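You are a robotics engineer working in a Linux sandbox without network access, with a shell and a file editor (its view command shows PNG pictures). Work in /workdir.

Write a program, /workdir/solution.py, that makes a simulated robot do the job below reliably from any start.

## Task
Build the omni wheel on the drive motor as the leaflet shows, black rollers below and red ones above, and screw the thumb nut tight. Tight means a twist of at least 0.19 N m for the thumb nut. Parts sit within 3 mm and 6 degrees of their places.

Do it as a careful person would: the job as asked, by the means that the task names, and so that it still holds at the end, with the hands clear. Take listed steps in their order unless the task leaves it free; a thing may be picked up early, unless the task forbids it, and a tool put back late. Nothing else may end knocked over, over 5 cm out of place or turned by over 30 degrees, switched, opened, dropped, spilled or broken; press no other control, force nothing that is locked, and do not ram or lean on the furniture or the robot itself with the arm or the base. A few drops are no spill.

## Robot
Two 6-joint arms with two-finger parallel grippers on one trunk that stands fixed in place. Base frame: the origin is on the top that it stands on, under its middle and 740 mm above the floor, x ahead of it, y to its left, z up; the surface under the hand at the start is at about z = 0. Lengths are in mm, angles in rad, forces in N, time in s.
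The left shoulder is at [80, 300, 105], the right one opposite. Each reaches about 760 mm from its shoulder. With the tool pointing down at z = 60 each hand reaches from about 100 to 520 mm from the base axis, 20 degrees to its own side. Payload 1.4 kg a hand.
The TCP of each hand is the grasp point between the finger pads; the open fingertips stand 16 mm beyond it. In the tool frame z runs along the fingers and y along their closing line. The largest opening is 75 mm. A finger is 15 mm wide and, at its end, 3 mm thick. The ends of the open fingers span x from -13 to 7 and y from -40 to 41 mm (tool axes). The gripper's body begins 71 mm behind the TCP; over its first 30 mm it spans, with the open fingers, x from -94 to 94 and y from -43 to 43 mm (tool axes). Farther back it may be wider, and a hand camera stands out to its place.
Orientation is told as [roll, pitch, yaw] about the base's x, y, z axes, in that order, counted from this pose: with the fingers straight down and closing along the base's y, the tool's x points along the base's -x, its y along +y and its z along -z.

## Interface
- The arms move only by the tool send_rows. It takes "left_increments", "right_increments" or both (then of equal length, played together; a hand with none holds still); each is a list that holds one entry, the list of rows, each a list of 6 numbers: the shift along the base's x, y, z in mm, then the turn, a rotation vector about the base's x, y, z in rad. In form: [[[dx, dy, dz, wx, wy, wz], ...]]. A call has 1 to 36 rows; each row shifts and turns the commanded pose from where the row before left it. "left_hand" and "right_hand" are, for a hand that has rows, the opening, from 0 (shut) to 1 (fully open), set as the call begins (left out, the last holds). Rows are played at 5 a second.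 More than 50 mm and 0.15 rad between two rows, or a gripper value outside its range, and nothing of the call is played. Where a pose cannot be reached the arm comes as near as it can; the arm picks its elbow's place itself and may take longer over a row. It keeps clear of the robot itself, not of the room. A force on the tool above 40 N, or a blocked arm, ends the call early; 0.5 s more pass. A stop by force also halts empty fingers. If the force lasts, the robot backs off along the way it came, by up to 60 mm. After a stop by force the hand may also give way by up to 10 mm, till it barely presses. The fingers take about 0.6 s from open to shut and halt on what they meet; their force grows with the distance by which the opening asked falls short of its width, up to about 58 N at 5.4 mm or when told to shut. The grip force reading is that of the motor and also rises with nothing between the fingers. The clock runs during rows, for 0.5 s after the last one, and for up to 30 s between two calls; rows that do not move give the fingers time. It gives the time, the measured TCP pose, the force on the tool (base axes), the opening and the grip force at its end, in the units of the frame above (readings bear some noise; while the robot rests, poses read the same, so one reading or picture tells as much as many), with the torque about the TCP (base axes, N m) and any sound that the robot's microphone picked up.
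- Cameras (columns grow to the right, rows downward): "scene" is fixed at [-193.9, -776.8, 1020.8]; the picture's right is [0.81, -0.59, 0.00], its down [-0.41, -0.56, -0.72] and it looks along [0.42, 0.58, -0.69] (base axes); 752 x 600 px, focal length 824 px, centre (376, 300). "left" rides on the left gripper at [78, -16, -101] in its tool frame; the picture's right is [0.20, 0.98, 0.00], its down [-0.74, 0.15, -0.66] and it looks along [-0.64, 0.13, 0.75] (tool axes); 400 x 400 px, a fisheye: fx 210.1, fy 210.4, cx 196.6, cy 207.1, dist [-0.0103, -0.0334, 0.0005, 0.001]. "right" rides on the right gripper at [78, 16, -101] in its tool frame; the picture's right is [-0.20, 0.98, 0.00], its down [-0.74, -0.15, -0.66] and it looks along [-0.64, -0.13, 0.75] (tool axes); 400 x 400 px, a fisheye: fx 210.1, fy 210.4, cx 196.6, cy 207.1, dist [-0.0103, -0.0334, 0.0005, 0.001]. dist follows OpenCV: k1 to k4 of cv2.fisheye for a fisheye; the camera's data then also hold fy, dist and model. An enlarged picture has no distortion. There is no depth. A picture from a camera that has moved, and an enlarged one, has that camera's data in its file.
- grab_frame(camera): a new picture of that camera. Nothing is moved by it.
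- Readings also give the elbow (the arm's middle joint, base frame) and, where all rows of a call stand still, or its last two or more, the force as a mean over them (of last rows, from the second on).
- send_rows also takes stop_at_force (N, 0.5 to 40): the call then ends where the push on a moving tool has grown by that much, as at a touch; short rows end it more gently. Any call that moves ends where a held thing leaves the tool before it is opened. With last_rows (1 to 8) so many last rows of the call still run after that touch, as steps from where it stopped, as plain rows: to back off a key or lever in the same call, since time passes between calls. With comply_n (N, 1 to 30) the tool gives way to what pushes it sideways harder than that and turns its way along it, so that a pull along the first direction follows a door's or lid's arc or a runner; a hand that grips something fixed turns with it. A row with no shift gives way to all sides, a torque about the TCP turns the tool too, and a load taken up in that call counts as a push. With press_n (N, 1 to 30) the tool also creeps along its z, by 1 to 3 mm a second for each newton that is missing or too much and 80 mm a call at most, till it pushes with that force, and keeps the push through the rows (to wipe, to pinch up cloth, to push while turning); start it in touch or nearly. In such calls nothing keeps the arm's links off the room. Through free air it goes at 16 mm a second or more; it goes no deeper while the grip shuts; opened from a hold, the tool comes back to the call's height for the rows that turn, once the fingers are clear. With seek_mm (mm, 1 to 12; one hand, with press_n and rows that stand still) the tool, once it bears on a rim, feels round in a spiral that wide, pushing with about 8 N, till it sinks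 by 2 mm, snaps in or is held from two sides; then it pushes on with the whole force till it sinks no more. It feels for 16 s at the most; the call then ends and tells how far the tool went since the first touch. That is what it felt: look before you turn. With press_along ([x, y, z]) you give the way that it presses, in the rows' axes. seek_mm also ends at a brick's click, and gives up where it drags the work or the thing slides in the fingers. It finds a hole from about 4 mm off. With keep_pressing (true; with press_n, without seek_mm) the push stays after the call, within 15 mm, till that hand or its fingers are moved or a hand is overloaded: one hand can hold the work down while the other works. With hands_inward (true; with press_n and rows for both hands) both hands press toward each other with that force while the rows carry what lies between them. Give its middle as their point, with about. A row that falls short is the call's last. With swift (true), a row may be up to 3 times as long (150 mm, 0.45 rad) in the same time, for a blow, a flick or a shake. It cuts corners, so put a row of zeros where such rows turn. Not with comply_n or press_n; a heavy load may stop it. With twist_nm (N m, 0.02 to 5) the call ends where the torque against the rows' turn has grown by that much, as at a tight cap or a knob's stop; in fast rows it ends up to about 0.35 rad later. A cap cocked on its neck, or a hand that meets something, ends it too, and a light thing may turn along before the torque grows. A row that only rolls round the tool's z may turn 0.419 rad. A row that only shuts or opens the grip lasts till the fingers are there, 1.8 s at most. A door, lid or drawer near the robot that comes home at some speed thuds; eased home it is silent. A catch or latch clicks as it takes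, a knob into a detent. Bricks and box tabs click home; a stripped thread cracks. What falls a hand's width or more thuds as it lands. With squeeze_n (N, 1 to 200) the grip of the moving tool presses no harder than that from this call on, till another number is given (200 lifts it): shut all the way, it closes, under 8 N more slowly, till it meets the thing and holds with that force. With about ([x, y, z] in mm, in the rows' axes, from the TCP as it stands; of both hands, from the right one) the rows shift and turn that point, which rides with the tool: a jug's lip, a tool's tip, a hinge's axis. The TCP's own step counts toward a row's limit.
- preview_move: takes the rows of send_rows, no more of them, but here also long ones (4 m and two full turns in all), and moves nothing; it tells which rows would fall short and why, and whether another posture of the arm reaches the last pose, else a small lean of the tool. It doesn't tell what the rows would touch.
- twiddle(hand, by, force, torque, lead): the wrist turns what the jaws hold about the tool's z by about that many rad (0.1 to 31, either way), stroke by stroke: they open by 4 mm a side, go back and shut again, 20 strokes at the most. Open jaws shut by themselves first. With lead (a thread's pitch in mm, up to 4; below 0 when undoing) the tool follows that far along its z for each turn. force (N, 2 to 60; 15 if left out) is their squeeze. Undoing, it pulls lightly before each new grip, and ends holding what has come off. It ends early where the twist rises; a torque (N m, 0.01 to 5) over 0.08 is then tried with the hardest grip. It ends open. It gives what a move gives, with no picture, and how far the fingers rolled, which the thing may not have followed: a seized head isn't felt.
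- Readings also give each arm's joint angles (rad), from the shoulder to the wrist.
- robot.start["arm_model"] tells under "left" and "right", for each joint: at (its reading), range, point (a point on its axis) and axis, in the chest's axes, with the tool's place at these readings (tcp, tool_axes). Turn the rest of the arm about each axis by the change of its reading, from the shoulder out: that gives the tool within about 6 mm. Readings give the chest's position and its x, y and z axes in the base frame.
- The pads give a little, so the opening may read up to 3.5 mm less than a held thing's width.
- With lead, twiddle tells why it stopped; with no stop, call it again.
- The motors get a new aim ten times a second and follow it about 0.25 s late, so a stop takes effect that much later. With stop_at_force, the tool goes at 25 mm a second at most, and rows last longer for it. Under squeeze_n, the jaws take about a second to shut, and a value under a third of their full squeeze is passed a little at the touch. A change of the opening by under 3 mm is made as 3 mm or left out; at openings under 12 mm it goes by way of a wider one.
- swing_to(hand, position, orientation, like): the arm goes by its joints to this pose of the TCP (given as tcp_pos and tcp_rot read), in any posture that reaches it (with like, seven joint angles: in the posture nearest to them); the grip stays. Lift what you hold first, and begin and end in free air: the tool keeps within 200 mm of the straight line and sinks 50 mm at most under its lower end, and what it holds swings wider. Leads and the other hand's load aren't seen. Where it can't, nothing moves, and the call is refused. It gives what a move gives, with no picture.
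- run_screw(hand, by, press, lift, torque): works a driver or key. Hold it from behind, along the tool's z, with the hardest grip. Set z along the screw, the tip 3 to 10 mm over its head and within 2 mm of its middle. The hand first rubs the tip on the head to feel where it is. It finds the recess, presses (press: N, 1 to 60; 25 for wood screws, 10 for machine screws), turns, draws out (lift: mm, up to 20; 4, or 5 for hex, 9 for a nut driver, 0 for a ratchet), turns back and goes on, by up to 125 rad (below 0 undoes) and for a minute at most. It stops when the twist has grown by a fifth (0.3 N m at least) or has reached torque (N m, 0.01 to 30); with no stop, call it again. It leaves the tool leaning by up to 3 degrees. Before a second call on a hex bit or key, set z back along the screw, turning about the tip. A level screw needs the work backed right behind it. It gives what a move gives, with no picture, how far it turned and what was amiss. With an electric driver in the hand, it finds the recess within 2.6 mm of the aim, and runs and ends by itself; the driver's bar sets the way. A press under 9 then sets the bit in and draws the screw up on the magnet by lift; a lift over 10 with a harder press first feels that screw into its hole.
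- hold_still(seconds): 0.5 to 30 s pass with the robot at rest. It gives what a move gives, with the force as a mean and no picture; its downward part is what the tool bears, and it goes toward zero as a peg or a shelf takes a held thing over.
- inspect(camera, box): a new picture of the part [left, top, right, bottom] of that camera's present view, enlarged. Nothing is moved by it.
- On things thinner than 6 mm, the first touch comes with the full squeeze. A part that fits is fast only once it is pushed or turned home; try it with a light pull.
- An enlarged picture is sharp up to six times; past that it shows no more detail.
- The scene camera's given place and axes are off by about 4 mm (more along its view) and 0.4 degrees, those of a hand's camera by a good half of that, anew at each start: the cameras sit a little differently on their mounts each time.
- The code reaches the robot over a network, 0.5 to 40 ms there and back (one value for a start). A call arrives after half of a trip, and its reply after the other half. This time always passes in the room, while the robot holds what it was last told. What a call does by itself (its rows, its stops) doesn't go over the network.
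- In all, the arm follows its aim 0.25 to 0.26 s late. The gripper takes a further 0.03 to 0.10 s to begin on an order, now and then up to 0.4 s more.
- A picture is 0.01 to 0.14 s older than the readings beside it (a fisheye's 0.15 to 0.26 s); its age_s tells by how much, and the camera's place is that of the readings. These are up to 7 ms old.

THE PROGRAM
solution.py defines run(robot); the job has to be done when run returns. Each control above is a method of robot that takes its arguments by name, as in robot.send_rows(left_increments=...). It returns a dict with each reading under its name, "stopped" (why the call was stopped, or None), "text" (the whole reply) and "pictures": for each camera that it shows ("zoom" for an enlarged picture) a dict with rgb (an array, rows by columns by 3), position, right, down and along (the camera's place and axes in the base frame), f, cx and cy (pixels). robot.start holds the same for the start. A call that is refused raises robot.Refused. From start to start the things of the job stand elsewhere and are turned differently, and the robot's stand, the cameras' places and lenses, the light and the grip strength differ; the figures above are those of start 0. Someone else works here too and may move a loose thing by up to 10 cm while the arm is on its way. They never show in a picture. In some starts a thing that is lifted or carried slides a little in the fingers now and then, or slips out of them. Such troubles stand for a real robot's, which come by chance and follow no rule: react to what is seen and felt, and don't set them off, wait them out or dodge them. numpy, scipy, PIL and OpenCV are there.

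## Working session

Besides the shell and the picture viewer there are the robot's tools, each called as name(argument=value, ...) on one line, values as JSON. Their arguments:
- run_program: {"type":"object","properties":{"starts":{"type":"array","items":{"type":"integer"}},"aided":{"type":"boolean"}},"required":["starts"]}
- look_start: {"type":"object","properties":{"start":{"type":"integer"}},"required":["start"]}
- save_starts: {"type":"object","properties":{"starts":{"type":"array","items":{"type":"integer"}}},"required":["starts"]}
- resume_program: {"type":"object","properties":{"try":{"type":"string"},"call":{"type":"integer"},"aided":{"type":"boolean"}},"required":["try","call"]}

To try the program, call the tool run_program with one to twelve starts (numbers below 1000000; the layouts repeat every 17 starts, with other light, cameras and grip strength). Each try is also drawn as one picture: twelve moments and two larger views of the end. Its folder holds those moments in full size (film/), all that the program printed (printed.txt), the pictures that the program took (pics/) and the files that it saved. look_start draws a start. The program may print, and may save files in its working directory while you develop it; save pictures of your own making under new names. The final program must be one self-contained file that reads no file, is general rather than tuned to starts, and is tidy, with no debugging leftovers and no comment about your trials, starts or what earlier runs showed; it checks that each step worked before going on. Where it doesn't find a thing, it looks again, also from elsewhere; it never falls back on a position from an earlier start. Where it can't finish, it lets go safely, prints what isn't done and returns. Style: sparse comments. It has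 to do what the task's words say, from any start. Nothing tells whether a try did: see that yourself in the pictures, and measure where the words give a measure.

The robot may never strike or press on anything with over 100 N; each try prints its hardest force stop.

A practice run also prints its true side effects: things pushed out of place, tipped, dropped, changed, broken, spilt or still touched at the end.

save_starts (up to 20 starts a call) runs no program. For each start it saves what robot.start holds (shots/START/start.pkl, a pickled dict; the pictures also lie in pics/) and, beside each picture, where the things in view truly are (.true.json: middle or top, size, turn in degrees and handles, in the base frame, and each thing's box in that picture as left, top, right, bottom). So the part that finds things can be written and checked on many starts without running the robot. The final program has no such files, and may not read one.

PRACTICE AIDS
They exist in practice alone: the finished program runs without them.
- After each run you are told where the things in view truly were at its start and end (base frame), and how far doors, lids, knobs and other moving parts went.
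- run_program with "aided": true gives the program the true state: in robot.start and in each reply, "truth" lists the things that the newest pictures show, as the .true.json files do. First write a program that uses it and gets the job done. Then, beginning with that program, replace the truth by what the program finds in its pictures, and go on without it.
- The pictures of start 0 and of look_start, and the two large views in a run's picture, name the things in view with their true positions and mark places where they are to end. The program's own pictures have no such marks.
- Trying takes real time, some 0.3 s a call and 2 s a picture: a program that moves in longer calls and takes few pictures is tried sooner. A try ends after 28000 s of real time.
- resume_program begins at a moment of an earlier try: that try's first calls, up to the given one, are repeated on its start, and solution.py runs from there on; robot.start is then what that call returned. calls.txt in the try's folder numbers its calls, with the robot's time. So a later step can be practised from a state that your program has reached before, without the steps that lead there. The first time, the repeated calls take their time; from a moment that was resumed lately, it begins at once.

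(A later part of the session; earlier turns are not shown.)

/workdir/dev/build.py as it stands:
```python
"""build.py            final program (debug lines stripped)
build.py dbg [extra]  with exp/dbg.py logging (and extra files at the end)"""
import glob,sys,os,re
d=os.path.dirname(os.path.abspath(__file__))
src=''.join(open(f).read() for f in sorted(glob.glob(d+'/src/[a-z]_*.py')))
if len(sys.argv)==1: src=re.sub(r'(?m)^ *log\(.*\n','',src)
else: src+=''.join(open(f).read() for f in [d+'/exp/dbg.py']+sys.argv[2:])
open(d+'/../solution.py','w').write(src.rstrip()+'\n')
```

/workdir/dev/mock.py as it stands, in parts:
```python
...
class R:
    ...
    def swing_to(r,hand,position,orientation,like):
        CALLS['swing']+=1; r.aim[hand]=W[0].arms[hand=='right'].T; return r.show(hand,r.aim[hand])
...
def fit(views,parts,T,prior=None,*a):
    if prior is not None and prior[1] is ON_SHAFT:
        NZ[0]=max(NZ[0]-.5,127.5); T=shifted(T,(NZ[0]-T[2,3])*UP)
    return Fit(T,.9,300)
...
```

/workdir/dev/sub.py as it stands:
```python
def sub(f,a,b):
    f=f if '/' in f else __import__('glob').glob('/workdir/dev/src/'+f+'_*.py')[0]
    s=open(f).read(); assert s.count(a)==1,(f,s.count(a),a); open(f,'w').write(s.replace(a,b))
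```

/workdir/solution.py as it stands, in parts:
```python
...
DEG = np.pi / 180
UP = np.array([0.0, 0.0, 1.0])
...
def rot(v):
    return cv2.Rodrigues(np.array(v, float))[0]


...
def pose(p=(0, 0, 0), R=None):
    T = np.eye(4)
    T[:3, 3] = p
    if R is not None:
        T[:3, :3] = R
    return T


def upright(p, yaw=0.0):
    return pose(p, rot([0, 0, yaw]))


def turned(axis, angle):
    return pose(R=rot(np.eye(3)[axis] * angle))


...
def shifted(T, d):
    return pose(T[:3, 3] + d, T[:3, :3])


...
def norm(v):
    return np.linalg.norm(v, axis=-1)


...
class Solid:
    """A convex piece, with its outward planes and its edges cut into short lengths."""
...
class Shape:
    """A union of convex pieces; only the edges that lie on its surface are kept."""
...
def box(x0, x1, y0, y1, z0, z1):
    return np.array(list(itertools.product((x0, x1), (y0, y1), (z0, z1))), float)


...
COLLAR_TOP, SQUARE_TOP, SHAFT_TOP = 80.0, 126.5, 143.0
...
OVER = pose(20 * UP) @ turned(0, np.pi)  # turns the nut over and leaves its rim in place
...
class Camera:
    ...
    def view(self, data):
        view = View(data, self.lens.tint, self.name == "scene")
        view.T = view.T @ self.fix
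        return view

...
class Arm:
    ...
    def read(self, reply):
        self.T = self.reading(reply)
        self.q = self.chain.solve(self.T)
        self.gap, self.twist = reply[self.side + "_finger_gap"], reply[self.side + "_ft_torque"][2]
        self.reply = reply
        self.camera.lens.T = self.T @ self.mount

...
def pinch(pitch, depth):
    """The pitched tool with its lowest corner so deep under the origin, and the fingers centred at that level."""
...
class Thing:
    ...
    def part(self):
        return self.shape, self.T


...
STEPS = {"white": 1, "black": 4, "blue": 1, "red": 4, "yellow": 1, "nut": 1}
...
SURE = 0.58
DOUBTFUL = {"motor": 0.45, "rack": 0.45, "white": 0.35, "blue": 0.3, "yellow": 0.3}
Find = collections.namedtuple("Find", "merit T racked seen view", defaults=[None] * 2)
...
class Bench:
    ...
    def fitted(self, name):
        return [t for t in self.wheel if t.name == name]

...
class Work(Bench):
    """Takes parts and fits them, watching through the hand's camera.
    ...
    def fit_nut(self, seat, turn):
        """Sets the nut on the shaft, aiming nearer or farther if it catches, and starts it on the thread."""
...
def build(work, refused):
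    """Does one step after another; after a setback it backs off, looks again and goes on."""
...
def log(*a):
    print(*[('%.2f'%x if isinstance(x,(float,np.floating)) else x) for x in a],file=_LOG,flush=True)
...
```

```bash
cd /workdir/dev; cat src/e_robot.py src/f_plan.py
```

```text
# ---------------------------------------------------------------- the robot

class Setback(Exception):
    """A step did not go as meant; the work is looked over and the step begun anew."""


class Moved(Setback):
    """A thing was found in a new place, which has been noted."""


class Camera:
    def __init__(self, robot, name):
        self.robot, self.name = robot, name
        self.lens = View(robot.start["pictures"][name])
        self.fix = np.eye(4)

    def view(self, data):
        view = View(data, self.lens.tint, self.name == "scene")
        view.T = view.T @ self.fix
        return view

    def whole(self):
        return self.view(self.robot.grab_frame(camera=self.name)["pictures"][self.name])

    def zoom(self, P, margin=6.0):
        """An enlarged picture that holds the points, with a margin in mm."""
        lens = self.lens
        d = apply(inv(lens.T), P)
        flat = np.clip(d[:, :2] / np.maximum(d[:, 2:], 1), -1.1, 1.1)
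        middle = (flat.min(0) + flat.max(0)) / 2
        half = max(np.ptp(flat, axis=0).max() / 2 + margin / max(d[:, 2].mean(), 60), 0.08 * lens.size[1] / lens.f[0])
        (u0, v0), (u1, v1) = lens.project(apply(lens.T, [[*middle - [half, 0], 1], [*middle + [half, 0], 1]]))
        tall = 8 if lens.k is not None else half * lens.f[0]
        corners = np.clip([u0, (v0 + v1) / 2 - tall, u1, (v0 + v1) / 2 + tall], 0, np.tile(lens.size, 2))
        if (corners[2:] - corners[:2]).min() < 12:
            return self.whole()
        return self.view(self.robot.inspect(camera=self.name, box=[int(c) for c in corners.round()])["pictures"]["zoom"])


LAG = np.array([7, 19, 18, 18, 15, 18]) * 1e-3
SAG = np.array([0, 1, 4, 1, 0, 0]) * 1e-3
LAG_GAIN = np.array([0.3, 0.2, 0.2, 0.2, 0.25, 0.3])
SAG_GAIN = np.array([0.0, 0.4, 0.4, 0.4, 0.25, 0.15])
MIRROR = np.diag([1.0, -1.0, 1.0, 1.0])
BULK = np.r_[FITTINGS.skin(35), PALM.points]
FLANK = np.r_[box(-6, 6, 3, 3, 16, 16)[::4], np.linspace([-88, 21, -48], [11, 21, -48], 5),
              np.linspace([-94, 22, -58], [12, 22, -58], 5)]


def hand_parts(T, gap):
    side = pose([0, gap / 2, 0])
    return [(FINGER, T @ side), (FINGER, T @ MIRROR @ side), (PALM, T)]


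@functools.lru_cache(None)
def hand_points(gap, fine=True):
    P = FINGER.skin(8)
    if fine:
        P = np.r_[P, FINGER.skin(2)[FINGER.skin(2)[:, 2] > -5], FINGER.skin(3)[FINGER.skin(3)[:, 0] > -40]]
    P = P + [0, gap / 2, 0]
    return np.r_[P, P * [1, -1, 1], PALM.skin(10 if fine else 20), FITTINGS.skin(15)]


class Arm:
    """Drives one arm by its joints, allowing for each one's sag under gravity and lag from friction."""

    def __init__(self, robot, side):
        self.robot, self.side, self.camera = robot, side, Camera(robot, side)
        chest = pose(robot.start["chest position"], np.array(robot.start["chest axes"], float).T)
        self.chain = Chain(robot.start["arm_model"][side], chest)
        self.aim = self.reading(robot.start)
        self.mount = inv(self.aim) @ self.camera.lens.T
        self.load, self.lag, self.sag = None, LAG, SAG
        self.failed_at, self.leeway = [], 0
        self.read(robot.start)

    def reading(self, reply):
        R = Rotation.from_euler("xyz", reply[self.side + "_tcp_rot"]).as_matrix() @ DOWN
        return pose(reply[self.side + "_tcp_pos"], R)

    def read(self, reply):
        self.T = self.reading(reply)
        self.q = self.chain.solve(self.T)
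        self.gap, self.twist = reply[self.side + "_finger_gap"], reply[self.side + "_ft_torque"][2]
        self.reply = reply
        self.camera.lens.T = self.T @ self.mount

    def held(self):
        return self.T @ self.load.T

    def parts(self):
        return hand_parts(self.T, self.gap)

    def with_load(self):
        return self.parts() + ([(self.load.shape, self.held())] if self.load else [])

    def column(self):
        return LINK, pose(self.chain.foot - 110 * UP)

    def body(self):
        joints = self.chain.frames(self.q)[1]
        links = [(LINK, pose(a, turn_between(UP, b - a))) for a, b in zip(joints[:2], joints[1:3])]
        return [self.column(), *links, (FITTINGS, self.T), *self.with_load()]

    def own_room(self, q, gap):
        """Room to spare from the hand to both columns and the upper arm, and from the arm to the mast."""
        T, joints = self.chain.frames(q)
        flank = FLANK + [0, gap / 2, 0]
        hand = np.einsum("nij,pj->npi", T[:, :3, :3], np.r_[BULK, flank, flank * [1, -1, 1]]) + T[:, None, :3, 3]
        links = np.concatenate([np.linspace(joints[:, k], joints[:, k + 1], 8, axis=1) for k in range(3)], 1)
        own, other, room = self.chain.foot[None], self.chain.foot[None] * [1, -1, 1], []
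        for P, a, b, least in ((hand, own, own + 105 * UP, 76), (hand, other, other + 105 * UP, 76),
                               (hand, joints[:, 0], joints[:, 1], 58), (links, MAST[:1], MAST[1:], 85)):
            d, axis = P - a[:, None], (b - a)[:, None]
            along = np.clip((d * axis).sum(2) / (axis * axis).sum(2), 0, 1)
            room.append(norm(d - along[..., None] * axis).min(1) - least)
        return np.min(room, 0) + self.leeway

    def slack(self, poses, gap):
        """How freely the arm takes these poses; under 0.03 it does not."""
        q = self.chain.solve(poses)
        return np.minimum(self.chain.slack(q), 0.03 + self.own_room(q, gap) / 160)

    def calibrate(self):
        """Finds where the camera truly sits, from where it sees the open fingertips."""
        fingers = hand_parts(np.eye(4), self.gap)[:2]
        tips = np.concatenate([apply(self.T @ L, FINGER.points[FINGER.points[:, 2] > -10]) for _, L in fingers])
        found = fit([self.camera.zoom(tips, 9)], fingers, self.T, (self.T, spread(4, 0.1)), (), (24, 12, 6, 4))
        if found.score > 0.5:
            mount = inv(found.T) @ self.T @ self.mount
            self.camera.fix = self.camera.fix @ inv(self.mount) @ mount
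            self.mount = mount
            self.read(self.reply)
        return found.score > 0.5

    def play(self, postures, gap=None, **options):
        """Sends one row for each posture, keeping count of the robot's aim; tells whether all were in reach."""
        chain, reached = self.chain, True
        poses = list(chain.forward(np.clip(np.array(postures) - self.sag, chain.low + 0.004, chain.high - 0.004)))
        if gap is not None:
            options[self.side + "_hand"] = float(np.clip(gap / 75, 0, 1))
        while poses:
            rows = []
            while poses and len(rows) < 36:
                d = offset(poses[0], self.aim)
                n = int(max(norm(d[:3]) / 48, norm(d[3:]) / 0.145)) + 1
                rows.append([*(d[:3] / n).round(1).tolist(), *(d[3:] / n).round(4).tolist()])
                self.aim = nudged(self.aim, np.array(rows[-1]))
                poses = poses[n == 1:]
            self.read(self.robot.send_rows(**{self.side + "_increments": [rows]}, **options))
            if self.reply["stopped"]:
                self.aim = self.T
                raise Setback(self.reply["stopped"])
            if "short by" in self.reply["text"]:
                log('SHORT', [l for l in self.reply["text"].splitlines() if "short by" in l])
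                reached = False
                self.reset_aim()
        return reached

    def reset_aim(self):
        """Makes the present pose the robot's aim, which shifts unseen when a row falls short."""
        here, now = self.T, {key: list(self.reply[f"{self.side}_{key}"]) for key in ("tcp_pos", "tcp_rot", "joint angles")}
        with contextlib.suppress(self.robot.Refused):
            self.read(self.robot.swing_to(hand=self.side, position=now["tcp_pos"], orientation=now["tcp_rot"],
                                          like=now["joint angles"]))
            self.aim = self.T if self.reply["stopped"] else here

    def follow(self, path, step=30.0, gap=None, extra=0.0, wait=0, **options):
        """Goes through the postures, then takes the push off the joints so that they stay where they are."""
        postures = [self.q] * wait
        for a, b in zip([self.q, *path], path):
            d = offset(*self.chain.forward(np.array([b, a])))
            n = int(max(norm(d[:3]), 250 * norm(d[3:]), 250 * np.abs(b - a).max()) / step) + 1
            way = np.clip((b - a) / 0.002, -1, 1)
            postures += list(np.linspace(a, b, n + 1)[1:] + (self.lag + extra) * way)
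        reached = self.play(postures + [postures[-1]] * 2 + [b] * 2, gap, **options)
        log('  mv', self.side, step, extra, gap, *[np.round(1e3 * x, 1).tolist() for x in (b, b - a, self.q - b, self.sag, self.lag)])
        if reached and not extra and gap != 0 and np.abs(self.q - b).max() < 0.035:
            miss = np.clip(self.q - b, -0.02, 0.02) * np.abs(way)
            self.sag = np.clip(self.sag + SAG_GAIN * miss, -0.03, 0.03)
            self.lag = np.clip(self.lag - LAG_GAIN * miss * way, 0.4 * LAG, 2 * LAG)

    def eased(self, T):
        """The posture for a pose, with the tool leaning outward as far as the wrist needs it."""
        side = np.cross(unit((T[:3, 3] - self.chain.foot) * [1, 1, 0]), UP)
        q = self.chain.solve(np.array([nudged(T, np.r_[0, 0, 0, side * a]) for a in np.arange(0, 1.2, 0.02)]))
        return q[np.argmax(np.minimum(self.chain.slack(q), 0.04))]

    def aloft(self, heading, height):
        """The drawn-in posture at a heading, which counts toward the middle of the table."""
        turn = -np.sign(self.chain.foot[1]) * heading * DEG
        return self.eased(upright(self.chain.foot, turn) @ pose([190, 0, height], DOWN))

    def line(self, T):
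        """Postures along the straight way to a pose."""
        d = offset(T, self.T)
        n = int(max(norm(d[:3]), 100 * norm(d[3:])) / 25) + 1
        return [self.eased(nudged(self.T, d * (k + 1) / n)) for k in range(n)]

    def glide(self, T, step=15.0, gap=None):
        self.follow(self.line(T), step, gap)

    def grip(self, gap, rows=5, **options):
        self.play([self.q] * rows, gap, **options)

    def raised(self, q, dz):
        """The posture with the TCP so much higher, by the shoulder alone."""
        shoulder, *_, tcp = self.chain.frames(q)[1]
        d = tcp - shoulder
        return q - np.eye(6)[1] * (np.arcsin(np.clip((d[2] + dz) / norm(d), -1, 1)) - np.arcsin(d[2] / norm(d)))

    def wrist_steps(self, point, moves):
        """Turns of the three wrist joints that shift a point of the tool along x and y and turn it about z."""
        local = pose(apply(inv(self.T), point))
        here, *moved = self.chain.forward(self.q + 1e-3 * np.eye(7, 6, -1)[[0, 4, 5, 6]]) @ local
        J = np.array([offset(T, here)[[0, 1, 5]] for T in moved]) / 1e-3
        return np.asarray(moves) @ np.linalg.inv(J) @ np.eye(6)[3:]

    def trim(self, point, shift, turn=0.0):
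        """A fine move of a point of the tool: sideways by the wrist, up or down by the shoulder."""
        q = self.q + self.wrist_steps(point, [shift[0], shift[1], turn])
        rise = shift[2] + point[2] - apply(self.chain.forward(q) @ inv(self.T), point)[2]
        self.follow([self.raised(q, rise) if abs(rise) > 1.2 else q])

    def sink(self, depth, push=0.0):
        self.follow([self.raised(self.q, -depth)], 7, extra=push)

    def rock(self, depth, twist, aside):
        """Bears down lightly while the wrist sways, twists and moves aside, so that the held part feels its way in."""
        t = np.arange(31) * np.pi / 5
        rise = np.minimum(t / np.pi, 1)[:, None]
        sway = np.c_[1.5 * np.cos(t), 1.5 * np.sin(t), twist * np.sin(0.7 * t)]
        steps = self.wrist_steps(self.held()[:3, 3], rise * (aside + sway * rise[::-1]))
        path = self.raised(self.q, -depth) + np.eye(6)[1] * (self.lag[1] + 0.015) + steps
        self.play([*(path + self.lag * np.clip(np.gradient(steps, axis=0) / 0.001, -1, 1)), path[-1], path[-1]])


# ---------------------------------------------------------------- planning

PLATES = {"white": (80.0, 12.0, 0.0), "blue": (92.0, 28.0, np.pi / 4), "yellow": (120.0, 7.0, np.pi / 4)}
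ROLLERS = {"black": "white", "red": "blue"}
PIN_DEPTH, THREAD_TOP, NUT_SEAT, PITCH = 3.5, 136.0, 127.0, 1.5


def seats(plate):
    """The rollers' places in a plate, in its own frame."""
    _, thick, gaps = PLATES[plate]
    return [upright([0, 0, 0], gaps + q) @ upright([SEAT_RADIUS, 0, thick - PIN_DEPTH], np.pi / 2) for q in QUARTERS]


def alike(name, T, like):
    """The pose that looks the same as T and lies nearest to another."""
    if name in ROLLERS or name == "nut":
        k, over = (0, turned(2, np.pi)) if name in ROLLERS else (2, OVER)
        T = T @ over if T[:3, k] @ like[:3, k] < 0 else T
        return pose(T[:3, 3], turn_between(like[:3, k], T[:3, k]) @ like[:3, :3])
    period = np.pi if name == "rack" else np.pi / 2
    return T @ turned(2, np.round(yaw_of(inv(T) @ like) / period) * period)


def pinch(pitch, depth):
    """The pitched tool with its lowest corner so deep under the origin, and the fingers centred at that level."""
    R = rot([0, -pitch, 0]) @ DOWN
    P = FINGER.skin(1)[FINGER.skin(1)[:, 2] > -8] @ R.T
    level = P[:, 2].min() + depth
    x = P[P[:, 2] < level, 0]
    return pose([-(x.min() + x.max()) / 2, 0, -level], R)


@functools.lru_cache(None)
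def grips(name):
    """The ways to hold a part, as (cost, tool in the part's frame), and the turns that leave the part the same.

    "ends" stands for a roller taken by its end faces, above the pins, where there is no room at its sides.
    "edge" stands for a nut that lies the wrong way up, taken so that it can be tipped toward the right one.
    """
    if name in PLATES:
        _, thick, gaps = PLATES[name]
        ways = [(((a - 17) / 14) ** 2, upright([0, 0, thick], gaps) @ pinch(a * DEG, 6 if 5 < a < 30 else 4.8))
                for a in range(-15, 56, 5)]
        return ways, [(0.0, turned(2, q)) for q in QUARTERS]
    if name in ("nut", "edge"):
        ways = [(((a - 10) / 20) ** 2, pose(16 * UP) @ pinch(a * DEG, 9)) for a in range(-15, 56, 5)]
        if name == "edge":
            ways = [(8.0 * (a > 90), pose(10 * UP, rot([0, a * DEG, 0]) @ DOWN) @ pose([1, 0, -11]))
                    for a in (-90, -80, -70, 70, 80, 90, 100)]
            ways += [(c, OVER @ pose(16 * UP) @ pinch(a * DEG, 7.5)) for c, a in ((20, 50), (23, 45), (40, 35), (40, 15))]
        return ways, [(0.0, turned(2, a * DEG)) for a in range(0, 360, 15)]
    ways = [(((a - 8) / 22) ** 2 + (x / 5) ** 2, pose([x, 0, 0], rot([0, -a * DEG, 0]) @ DOWN) @ pose([2, 0, -10]))
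            for a in range(-25, 51, 5) for x in (0, -5, 5)]
    if name == "ends":
        ways = [(3.0, upright([0, 0, 10.6], np.pi / 2) @ pinch(a * DEG, 6)) for a in (10, 20)]
    return ways, [((a / 22) ** 2, turned(2, flip) @ turned(0, a * DEG)) for a in range(-35, 36, 5) for flip in (0, np.pi)]


class Thing:
    def __init__(self, name, T, racked=False):
        self.name, self.shape, self.T, self.racked = name, SHAPES[name], T, racked

    @property
    def place(self):
        return self.T[:3, 3]

    @property
    def part(self):
        return self.shape, self.T


class Room:
    """How much room the hand has, from 0 to 4, among the parts it watches and the others, which are less sure."""

    def __init__(self, watched, others):
        near = [apply(T, s.skin(2)) for s, T in watched]
        far = [apply(T, s.skin(8)) - drop * UP for s, T in others for drop in (0, 30, 60)]
        self.near, self.far = (cKDTree(np.concatenate(P + [[[0, 0, -999]]]), balanced_tree=False) for P in (near, far))

    def around(self, T, gap):
        fine, rough = hand_points(gap), hand_points(gap, False)
        near = self.near.query(apply(T, fine), distance_upper_bound=16)[0] - 6 * (fine[:, 2] < -80)
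        near = near / np.clip(0.08 * norm(fine), 4, 10)
        far = self.far.query(apply(T, rough), distance_upper_bound=40)[0] / np.minimum(12 + 0.22 * norm(rough), 40)
        return min(4 * near.min(), 4 * far.min(), apply(T, fine)[:, 2].min() + 4, 4.0)


def best_hold(arm, X, tool, turns_, room, gap, rises=(0,), bound=np.inf):
    """The cheapest of the alike tool poses at a part's pose X: (cost, the turn chosen)."""
    poses = np.array([X @ S @ tool for _, S in turns_])
    slack = np.min([arm.slack(pose(z * UP) @ poses, gap) for z in rises], 0)
    costs = np.array([c for c, _ in turns_]) + (np.maximum(0.22 - slack, 0) / 0.11) ** 2
    for T in arm.failed_at:
        unlike = norm((poses - T)[:, :3, :3].reshape(-1, 9)) / 0.6
        costs += 3 * np.exp(-unlike ** 2) * (norm(poses[:, :3, 3] - T[:3, 3]) < 80)
    best = bound, None
    for i in np.argsort(costs):
        if costs[i] >= best[0]:
            break
        if slack[i] > 0.03:
            free = room.around(poses[i], gap)
            cost = costs[i] + ((4 - free) / 1.1) ** 2
            if free > 0.8 and cost < best[0]:
                best = cost, turns_[i][1]
    return best


def best_sweep(arm, M, tool, room, gap):
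    """The longest clockwise stroke at the nut: (cost, the turn at which it begins, its angle)."""
    yaws = np.arange(0, 720, 5) * DEG
    poses = np.array([M @ upright(NUT_SEAT * UP, a) @ tool for a in yaws[:72]])
    ok = np.min([arm.slack(pose(z * UP) @ poses, gap) for z in (0, 16)], 0) > 0.09
    ok[ok] = [room.around(T, gap) > 1.5 for T in poses[ok]]
    run = list(itertools.accumulate(np.tile(ok, 2), lambda n, good: (n + 1) * good, initial=0))[1:]
    angle = min(5 * (max(run) - 1), 130)
    if angle < 45:
        return np.inf, None, 0.0
    return 3 * (130 / angle - 1), turned(2, yaws[np.argmax(run)] - (5 * (max(run) - 1) - angle) / 2 * DEG), angle * DEG


def route(arm, goal, parts, gap):
    """Postures that lead to the goal, over or around the parts."""
    chain = arm.chain
    tree = cKDTree(np.concatenate([apply(T, s.skin(8)) + droop * UP for s, T in parts for droop in (0, 15)]))
    body = hand_points(gap, False)[::2]
    if arm.load:
        body = np.r_[body, apply(arm.load.T, arm.load.shape.skin(10))]

    def room(q):
        T, joints = chain.frames(q)
        hand = np.einsum("nij,pj->npi", T[:, :3, :3], body) + T[:, None, :3, 3]
        links = np.concatenate([np.linspace(joints[:, k], joints[:, k + 1], 7, axis=1) for k in range(3)], 1)[:, 3:]
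        return np.min([tree.query(hand, distance_upper_bound=35)[0].min(1), hand[..., 2].min(1) + 10,
                       tree.query(links, distance_upper_bound=80)[0].min(1) - 45,
                       np.minimum(arm.own_room(q, gap) + 15, 35)], 0)

    def over(q, z, radius):
        T = chain.forward(q)
        out = (T[:3, 3] - chain.foot) * [1, 1, 0]
        return arm.eased(shifted(T, max(z - T[2, 3], 0) * UP - unit(out) * max(norm(out) - radius, 0)))

    @functools.lru_cache(None)
    def leg(a, b):
        q = np.linspace(a, b, int(np.abs(np.subtract(a, b)).max() / 0.04) + 2)
        tcp, free = chain.forward(q)[:, :3, 3], room(q)
        steps = norm(np.diff(tcp, axis=0)) + 40 * norm(np.diff(q, axis=0))
        return steps @ (1 + ((35 - free[1:]) / 7) ** 2 + 500 * (free[1:] < least))

    here, there = room(np.array([arm.q, goal]))
    least = min(8, 0.8 * here, max(0.8 * there, 3))
    stops = [[tuple(over(q, z, r)) for z, r in itertools.product((0, 110, 200, 280, 360), (900, 260, 160))
              if z > 150 or r > 500] for q in (arm.q, goal)]
    ways = [(tuple(arm.q), a, b, tuple(goal)) for k, a in enumerate(stops[0]) for b in (stops[1][0], stops[1][k])]
    ways += [(tuple(arm.q), tuple(arm.q), b, tuple(goal)) for b in stops[1]]
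    way = min(ways, key=lambda w: sum(leg(a, b) for a, b in zip(w, w[1:])))
    if sum(leg(a, b) for a, b in zip(way, way[1:])) > 15000:
        raise Setback("no free way for the " + arm.side + " arm")
    return [np.array(b) for a, b in zip(way, way[1:]) if np.abs(np.subtract(a, b)).max() > 0.002] or [goal]
```

```bash
cd /workdir/dev; cat > /tmp/ed.py <<'EOF'
from sub import sub
sub('z', "def build(work, refused):", "def build(work, setbacks):")
sub('z', "        except (Setback, refused) as error:\n            print(\"Setback:\", str(error)[:120])\n            trouble", "        except setbacks as error:\n            print(\"Setback:\", str(error)[:120])\n            trouble")
sub('z', "if work.failures > 9:", "if work.failures > 12:")
sub('z', "    work = Work(robot)\n    build(work, robot.Refused)\n", "    work, setbacks = Work(robot), (Setback, robot.Refused, ValueError)\n    build(work, setbacks)\n")
sub('z', "            except (Setback, robot.Refused) as error:", "            except setbacks as error:")
EOF
PYTHONPATH=. python3 /tmp/ed.py; python3 build.py; cd /workdir; cat > /tmp/lint.py <<'EOF'
import ast,re,collections
s=open('/workdir/solution.py').read()
t=ast.parse(s)
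for i,l in enumerate(s.splitlines(),1):
    if len(l)>122: print('long',i,len(l),l[:60])
    if 'log(' in l and 'np.log(' not in l: print('log',i,l)
    if '#' in l and '------' not in l: print('comment',i,l[l.index('#'):])
words=collections.Counter(re.findall(r'[A-Za-z_]\w*',s))
for n in ast.walk(t):
    if isinstance(n,(ast.FunctionDef,ast.ClassDef)) and words[n.name]<2: print('unused def',n.name)
    if isinstance(n,ast.Attribute) and isinstance(n.ctx,ast.Store):
        if not any(isinstance(m,ast.Attribute) and isinstance(m.ctx,ast.Load) and m.attr==n.attr for m in ast.walk(t)): print('attr unused',n.attr,n.lineno)
    if isinstance(n,ast.FunctionDef):
        st={m.id for m in ast.walk(n) if isinstance(m,ast.Name) and isinstance(m.ctx,ast.Store)}|{a.arg for a in n.args.args}
        ld={m.id for m in ast.walk(n) if isinstance(m,ast.Name) and isinstance(m.ctx,ast.Load)}
        u=st-ld-{'_','self'}
        if u: print('unused local',n.name,u)
for n in t.body:
    if isinstance(n,ast.Assign):
        for m in ast.walk(n):
            if isinstance(m,ast.Name) and isinstance(m.ctx,ast.Store) and words[m.id]<2: print('unused global',m.id)
    if isinstance(n,(ast.Import,ast.ImportFrom)):
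        for a in n.names:
            if words[a.asname or a.name]<2: print('unused import',a.name)
print(len(s.splitlines()),'lines')
EOF
python3 /tmp/lint.py; grep -n "open(\|truth\|pickle" solution.py
```

```text
comment 291 # turns the nut over and leaves its rim in place
comment 489 # colour, height of the outline over the table, over the part's origin, yaws to try
comment 602 # the leaflet's main blots by colour: right and up from the middle of the sheet, radius
long 869 123         here, now = self.T, {key: list(self.reply[f"{self.si
long 1242 124             if merit > DOUBTFUL.get(name, SURE) and all(norm
comment 1306 # N m at the wrist, of which up to 0.19 is the arm's own friction
comment 1310 # let go on the wheel, but not yet seen to sit
long 1562 124             starts = [X @ upright(z * UP, a * DEG) for z in 
comment 1727 # a finger that has caught on something feels the same, so try again at another angle
long 1820 125     missing = [f"{count - len(work.fitted(name))} {name}" fo
unused local fit_nut {'seat'}
unused global COLLAR_TOP
1824 lines
```

```bash
cd /workdir/dev; head -30 mock.py; (time timeout 280 python3 mock.py 0 2>&1 | tail -8) & (time timeout 280 python3 mock.py 10 2>&1 | tail -8); wait
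```

```text
# control-flow check with a perfect robot and perfect sight:  python3 mock.py START [skip]
import sys,glob,os
exec(open('lib.py').read().replace("os.path.dirname(os.path.abspath(__file__))","'/workdir/dev'"))
exec(open('src/z_main.py').read())
s=int(sys.argv[1]); W=[None]; NZ=[136.]; CALLS=collections.Counter()
class R:
    class Refused(Exception): pass
    def __init__(r):
        r.start=startof(s); r.now=dict(r.start); r.aim={}
    def show(r,side,T):
        r.now[side+'_tcp_pos']=T[:3,3].tolist(); r.now[side+'_tcp_rot']=Rotation.from_matrix(T[:3,:3]@DOWN).as_euler('xyz').tolist()
        r.now['stopped']=None; r.now['text']=''; return dict(r.now)
    def send_rows(r,**k):
        CALLS['rows']+=1
        side='left' if 'left_increments' in k else 'right'; arm=W[0].arms[side=='right']
        T=r.aim.get(side,arm.reading(r.start)); rows=k[side+'_increments'][0]; assert 1<=len(rows)<=36
        CALLS['t']+=.2*len(rows)+.5
        for x in rows:
            assert norm(x[:3])<=50 and norm(x[3:])<=.15; T=nudged(T,np.array(x))
        r.aim[side]=T
        if side+'_hand' in k:
            g=75*k[side+'_hand']; r.now[side+'_finger_gap']=g or WIDTH[W[0].due() or 'nut']
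        r.now[side+'_ft_torque']=[0,0,.5 if NZ[0]<128 and r.now[side+'_finger_gap']<40 else .1]
        return r.show(side,arm.chain.forward(arm.chain.solve(T)+SAG))
    def swing_to(r,hand,position,orientation,like):
        CALLS['swing']+=1; r.aim[hand]=W[0].arms[hand=='right'].T; return r.show(hand,r.aim[hand])
def whole(self): CALLS['pic']+=1; return self.lens
Camera.whole=whole; Camera.zoom=lambda self,P,m=0: whole(self)
def fit(views,parts,T,prior=None,*a):
    if prior is not None and prior[1] is ON_SHAFT:
The wheel is built and the nut is tight.
10 {'rows': 282, 't': 656.5999999999982, 'swing': 33, 'pic': 232}
The wheel is built and the nut is tight.
0 {'rows': 288, 't': 640.3999999999988, 'swing': 31, 'pic': 232}
real	0m27.075s
user	0m26.809s
sys	0m0.094s

real	0m31.541s
user	0m30.922s
sys	0m0.168s
```

```bash
cd /workdir; awk 'length>120 {print NR": "length": "$0}' solution.py; grep -n "COLLAR_TOP" -r dev/*.py dev/exp dev/src | cut -c1-120
```

```text
275: 121: SHEET = Shape([Solid([(x, y + e, z) for x in (-210, 210) for y, z in ((-71, -134), (71, 134)) for e in (0, 2)], "grey")])
552: 121:     return [upright(T[:3, 3], a * DEG) @ pose(R=rot([0, lean, 0])) for a in range(0, 180, 30) for lean in (0, 0.7, -0.7)]
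567: 121:         best = fit([view], parts, best.T, (shifted(best.T, (here[2] - best.T[2, 3]) * UP), known), blockers, reaches[1:])
745: 121:         return self.view(self.robot.inspect(camera=self.name, box=[int(c) for c in corners.round()])["pictures"]["zoom"])
869: 123:         here, now = self.T, {key: list(self.reply[f"{self.side}_{key}"]) for key in ("tcp_pos", "tcp_rot", "joint angles")}
993: 122:             ways += [(c, OVER @ pose(16 * UP) @ pinch(a * DEG, 7.5)) for c, a in ((20, 50), (23, 45), (40, 35), (40, 15))]
999: 122:     return ways, [((a / 22) ** 2, turned(2, flip) @ turned(0, a * DEG)) for a in range(-35, 36, 5) for flip in (0, np.pi)]
1242: 124:             if merit > DOUBTFUL.get(name, SURE) and all(norm(T[:2, 3] - f.T[:2, 3]) > 25 or f.merit < merit for f in finds):
1520: 121:         """Brings the held part over a seat (in the frame of a fitted part) so that the shoulder would lower it there."""
1562: 124:             starts = [X @ upright(z * UP, a * DEG) for z in range(0, 140 - int(part.place[2]), 6) for a in (0, 22, 45, -22)]
1639: 121:             aim = min(np.arange(-3, 3.1, 0.25), key=lambda x: abs(x) + 3 * sum(max(1.2 - abs(x - c), 0) for c in caught))
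1820: 125:     missing = [f"{count - len(work.fitted(name))} {name}" for name, count in STEPS.items() if len(work.fitted(name)) < count]
dev/src/b_shapes.py:138:COLLAR_TOP, SQUARE_TOP, SHAFT_TOP = 80.0, 126.5, 143.0
```

```bash
cd /workdir/dev; cat > /tmp/ed.py <<'EOF'
from sub import sub
sub('b', "COLLAR_TOP, SQUARE_TOP, SHAFT_TOP = 80.0, 126.5, 143.0", "SQUARE_TOP, SHAFT_TOP = 126.5, 143.0")
sub('b', """SHEET = Shape([Solid([(x, y + e, z) for x in (-210, 210) for y, z in ((-71, -134), (71, 134)) for e in (0, 2)], "grey")])""",
 """SHEET = Shape([Solid(np.r_[box(-210, 210, -71, -69, -134, -134), box(-210, 210, 71, 73, 134, 134)], "grey")])""")
sub('c', "    return [upright(T[:3, 3], a * DEG) @ pose(R=rot([0, lean, 0])) for a in range(0, 180, 30) for lean in (0, 0.7, -0.7)]",
 "    return [upright(T[:3, 3], a * DEG) @ turned(1, lean) for a in range(0, 180, 30) for lean in (0, 0.7, -0.7)]")
sub('c', "        best = fit([view], parts, best.T, (shifted(best.T, (here[2] - best.T[2, 3]) * UP), known), blockers, reaches[1:])",
 "        home = shifted(best.T, (here[2] - best.T[2, 3]) * UP)\n        best = fit([view], parts, best.T, (home, known), blockers, reaches[1:])")
sub('e', """        return self.view(self.robot.inspect(camera=self.name, box=[int(c) for c in corners.round()])["pictures"]["zoom"])""",
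 """        reply = self.robot.inspect(camera=self.name, box=[int(c) for c in corners.round()])
        return self.view(reply["pictures"]["zoom"])""")
sub('e', """        here, now = self.T, {key: list(self.reply[f"{self.side}_{key}"]) for key in ("tcp_pos", "tcp_rot", "joint angles")}
""", """        here = self.T
        place, turn, joints = (list(self.reply[f"{self.side}_{key}"]) for key in ("tcp_pos", "tcp_rot", "joint angles"))
""")
sub('e', """            self.read(self.robot.swing_to(hand=self.side, position=now["tcp_pos"], orientation=now["tcp_rot"],
                                          like=now["joint angles"]))""",
"""            self.read(self.robot.swing_to(hand=self.side, position=place, orientation=turn, like=joints))""")
sub('f', """            ways += [(c, OVER @ pose(16 * UP) @ pinch(a * DEG, 7.5)) for c, a in ((20, 50), (23, 45), (40, 35), (40, 15))]""",
"""            ways += [(cost, OVER @ pose(16 * UP) @ pinch(a * DEG, 7.5))
                     for cost, a in ((20, 50), (23, 45), (40, 35), (40, 15))]""")
sub('f', """    return ways, [((a / 22) ** 2, turned(2, flip) @ turned(0, a * DEG)) for a in range(-35, 36, 5) for flip in (0, np.pi)]""",
"""    return ways, [((a / 22) ** 2, turned(2, flip) @ turned(0, a * DEG))
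                  for a in range(-35, 36, 5) for flip in (0, np.pi)]""")
sub('g', """            if merit > DOUBTFUL.get(name, SURE) and all(norm(T[:2, 3] - f.T[:2, 3]) > 25 or f.merit < merit for f in finds):
                finds = [f for f in finds if norm(T[:2, 3] - f.T[:2, 3]) > 25] + [Find(merit, T, False, found.T, zoom)]""",
"""            rivals = [f.merit for f in finds if norm(T[:2, 3] - f.T[:2, 3]) <= 25]
            if merit > max([DOUBTFUL.get(name, SURE), *rivals]):
                finds = [f for f in finds if norm(T[:2, 3] - f.T[:2, 3]) > 25] + [Find(merit, T, False, found.T, zoom)]""")
sub('h', '''"""Brings the held part over a seat (in the frame of a fitted part) so that the shoulder would lower it there."""''',
 '''"""Brings the held part over a seat (in the frame of a fitted part), for the shoulder alone to lower it in."""''')
sub('h', """            starts = [X @ upright(z * UP, a * DEG) for z in range(0, 140 - int(part.place[2]), 6) for a in (0, 22, 45, -22)]""",
"""            starts = [X @ upright(z * UP, a * DEG)
                      for z in range(0, 140 - int(part.place[2]), 6) for a in (0, 22, 45, -22)]""")
sub('h', """            aim = min(np.arange(-3, 3.1, 0.25), key=lambda x: abs(x) + 3 * sum(max(1.2 - abs(x - c), 0) for c in caught))""",
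"""            aim = min(np.arange(-3, 3.1, 0.25),
                      key=lambda x: abs(x) + 3 * sum(max(1.2 - abs(x - c), 0) for c in caught))""")
sub('h', "    def fit_nut(self, seat, turn):", "    def fit_nut(self, _, turn):")
sub('z', """    missing = [f"{count - len(work.fitted(name))} {name}" for name, count in STEPS.items() if len(work.fitted(name)) < count]
""", """    short = {name: count - len(work.fitted(name)) for name, count in STEPS.items()}
    missing = [f"{count} {name}" for name, count in short.items() if count]
""")
EOF
PYTHONPATH=. python3 /tmp/ed.py; python3 build.py; python3 /tmp/lint.py; awk 'length>120 {print NR": "length}' ../solution.py
python3 - <<'EOF'
import numpy as np
g={}
exec(open('/workdir/solution.py').read(),g)
old=g['Shape']([g['Solid']([(x, y + e, z) for x in (-210, 210) for y, z in ((-71, -134), (71, 134)) for e in (0, 2)], "grey")])
new=g['SHEET']
print(len(old.p),len(new.p), np.allclose(np.sort(old.p,0),np.sort(new.p,0)), len(new.points), old.sharp.sum(), new.sharp.sum())
EOF
timeout 200 python3 mock.py 3 | tail -2
```

```text
comment 291 # turns the nut over and leaves its rim in place
comment 489 # colour, height of the outline over the table, over the part's origin, yaws to try
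comment 603 # the leaflet's main blots by colour: right and up from the middle of the sheet, radius
comment 1311 # N m at the wrist, of which up to 0.19 is the arm's own friction
comment 1315 # let go on the wheel, but not yet seen to sit
comment 1734 # a finger that has caught on something feels the same, so try again at another angle
1832 lines
1452 1452 True 8 1452 1452
The wheel is built and the nut is tight.
3 {'rows': 296, 't': 664.9999999999982, 'swing': 30, 'pic': 232}
```

```bash
cd /workdir/dev; rm -rf src_032; cp -r src src_032; cp ../solution.py final_032.py
```

```text
(no output)
```

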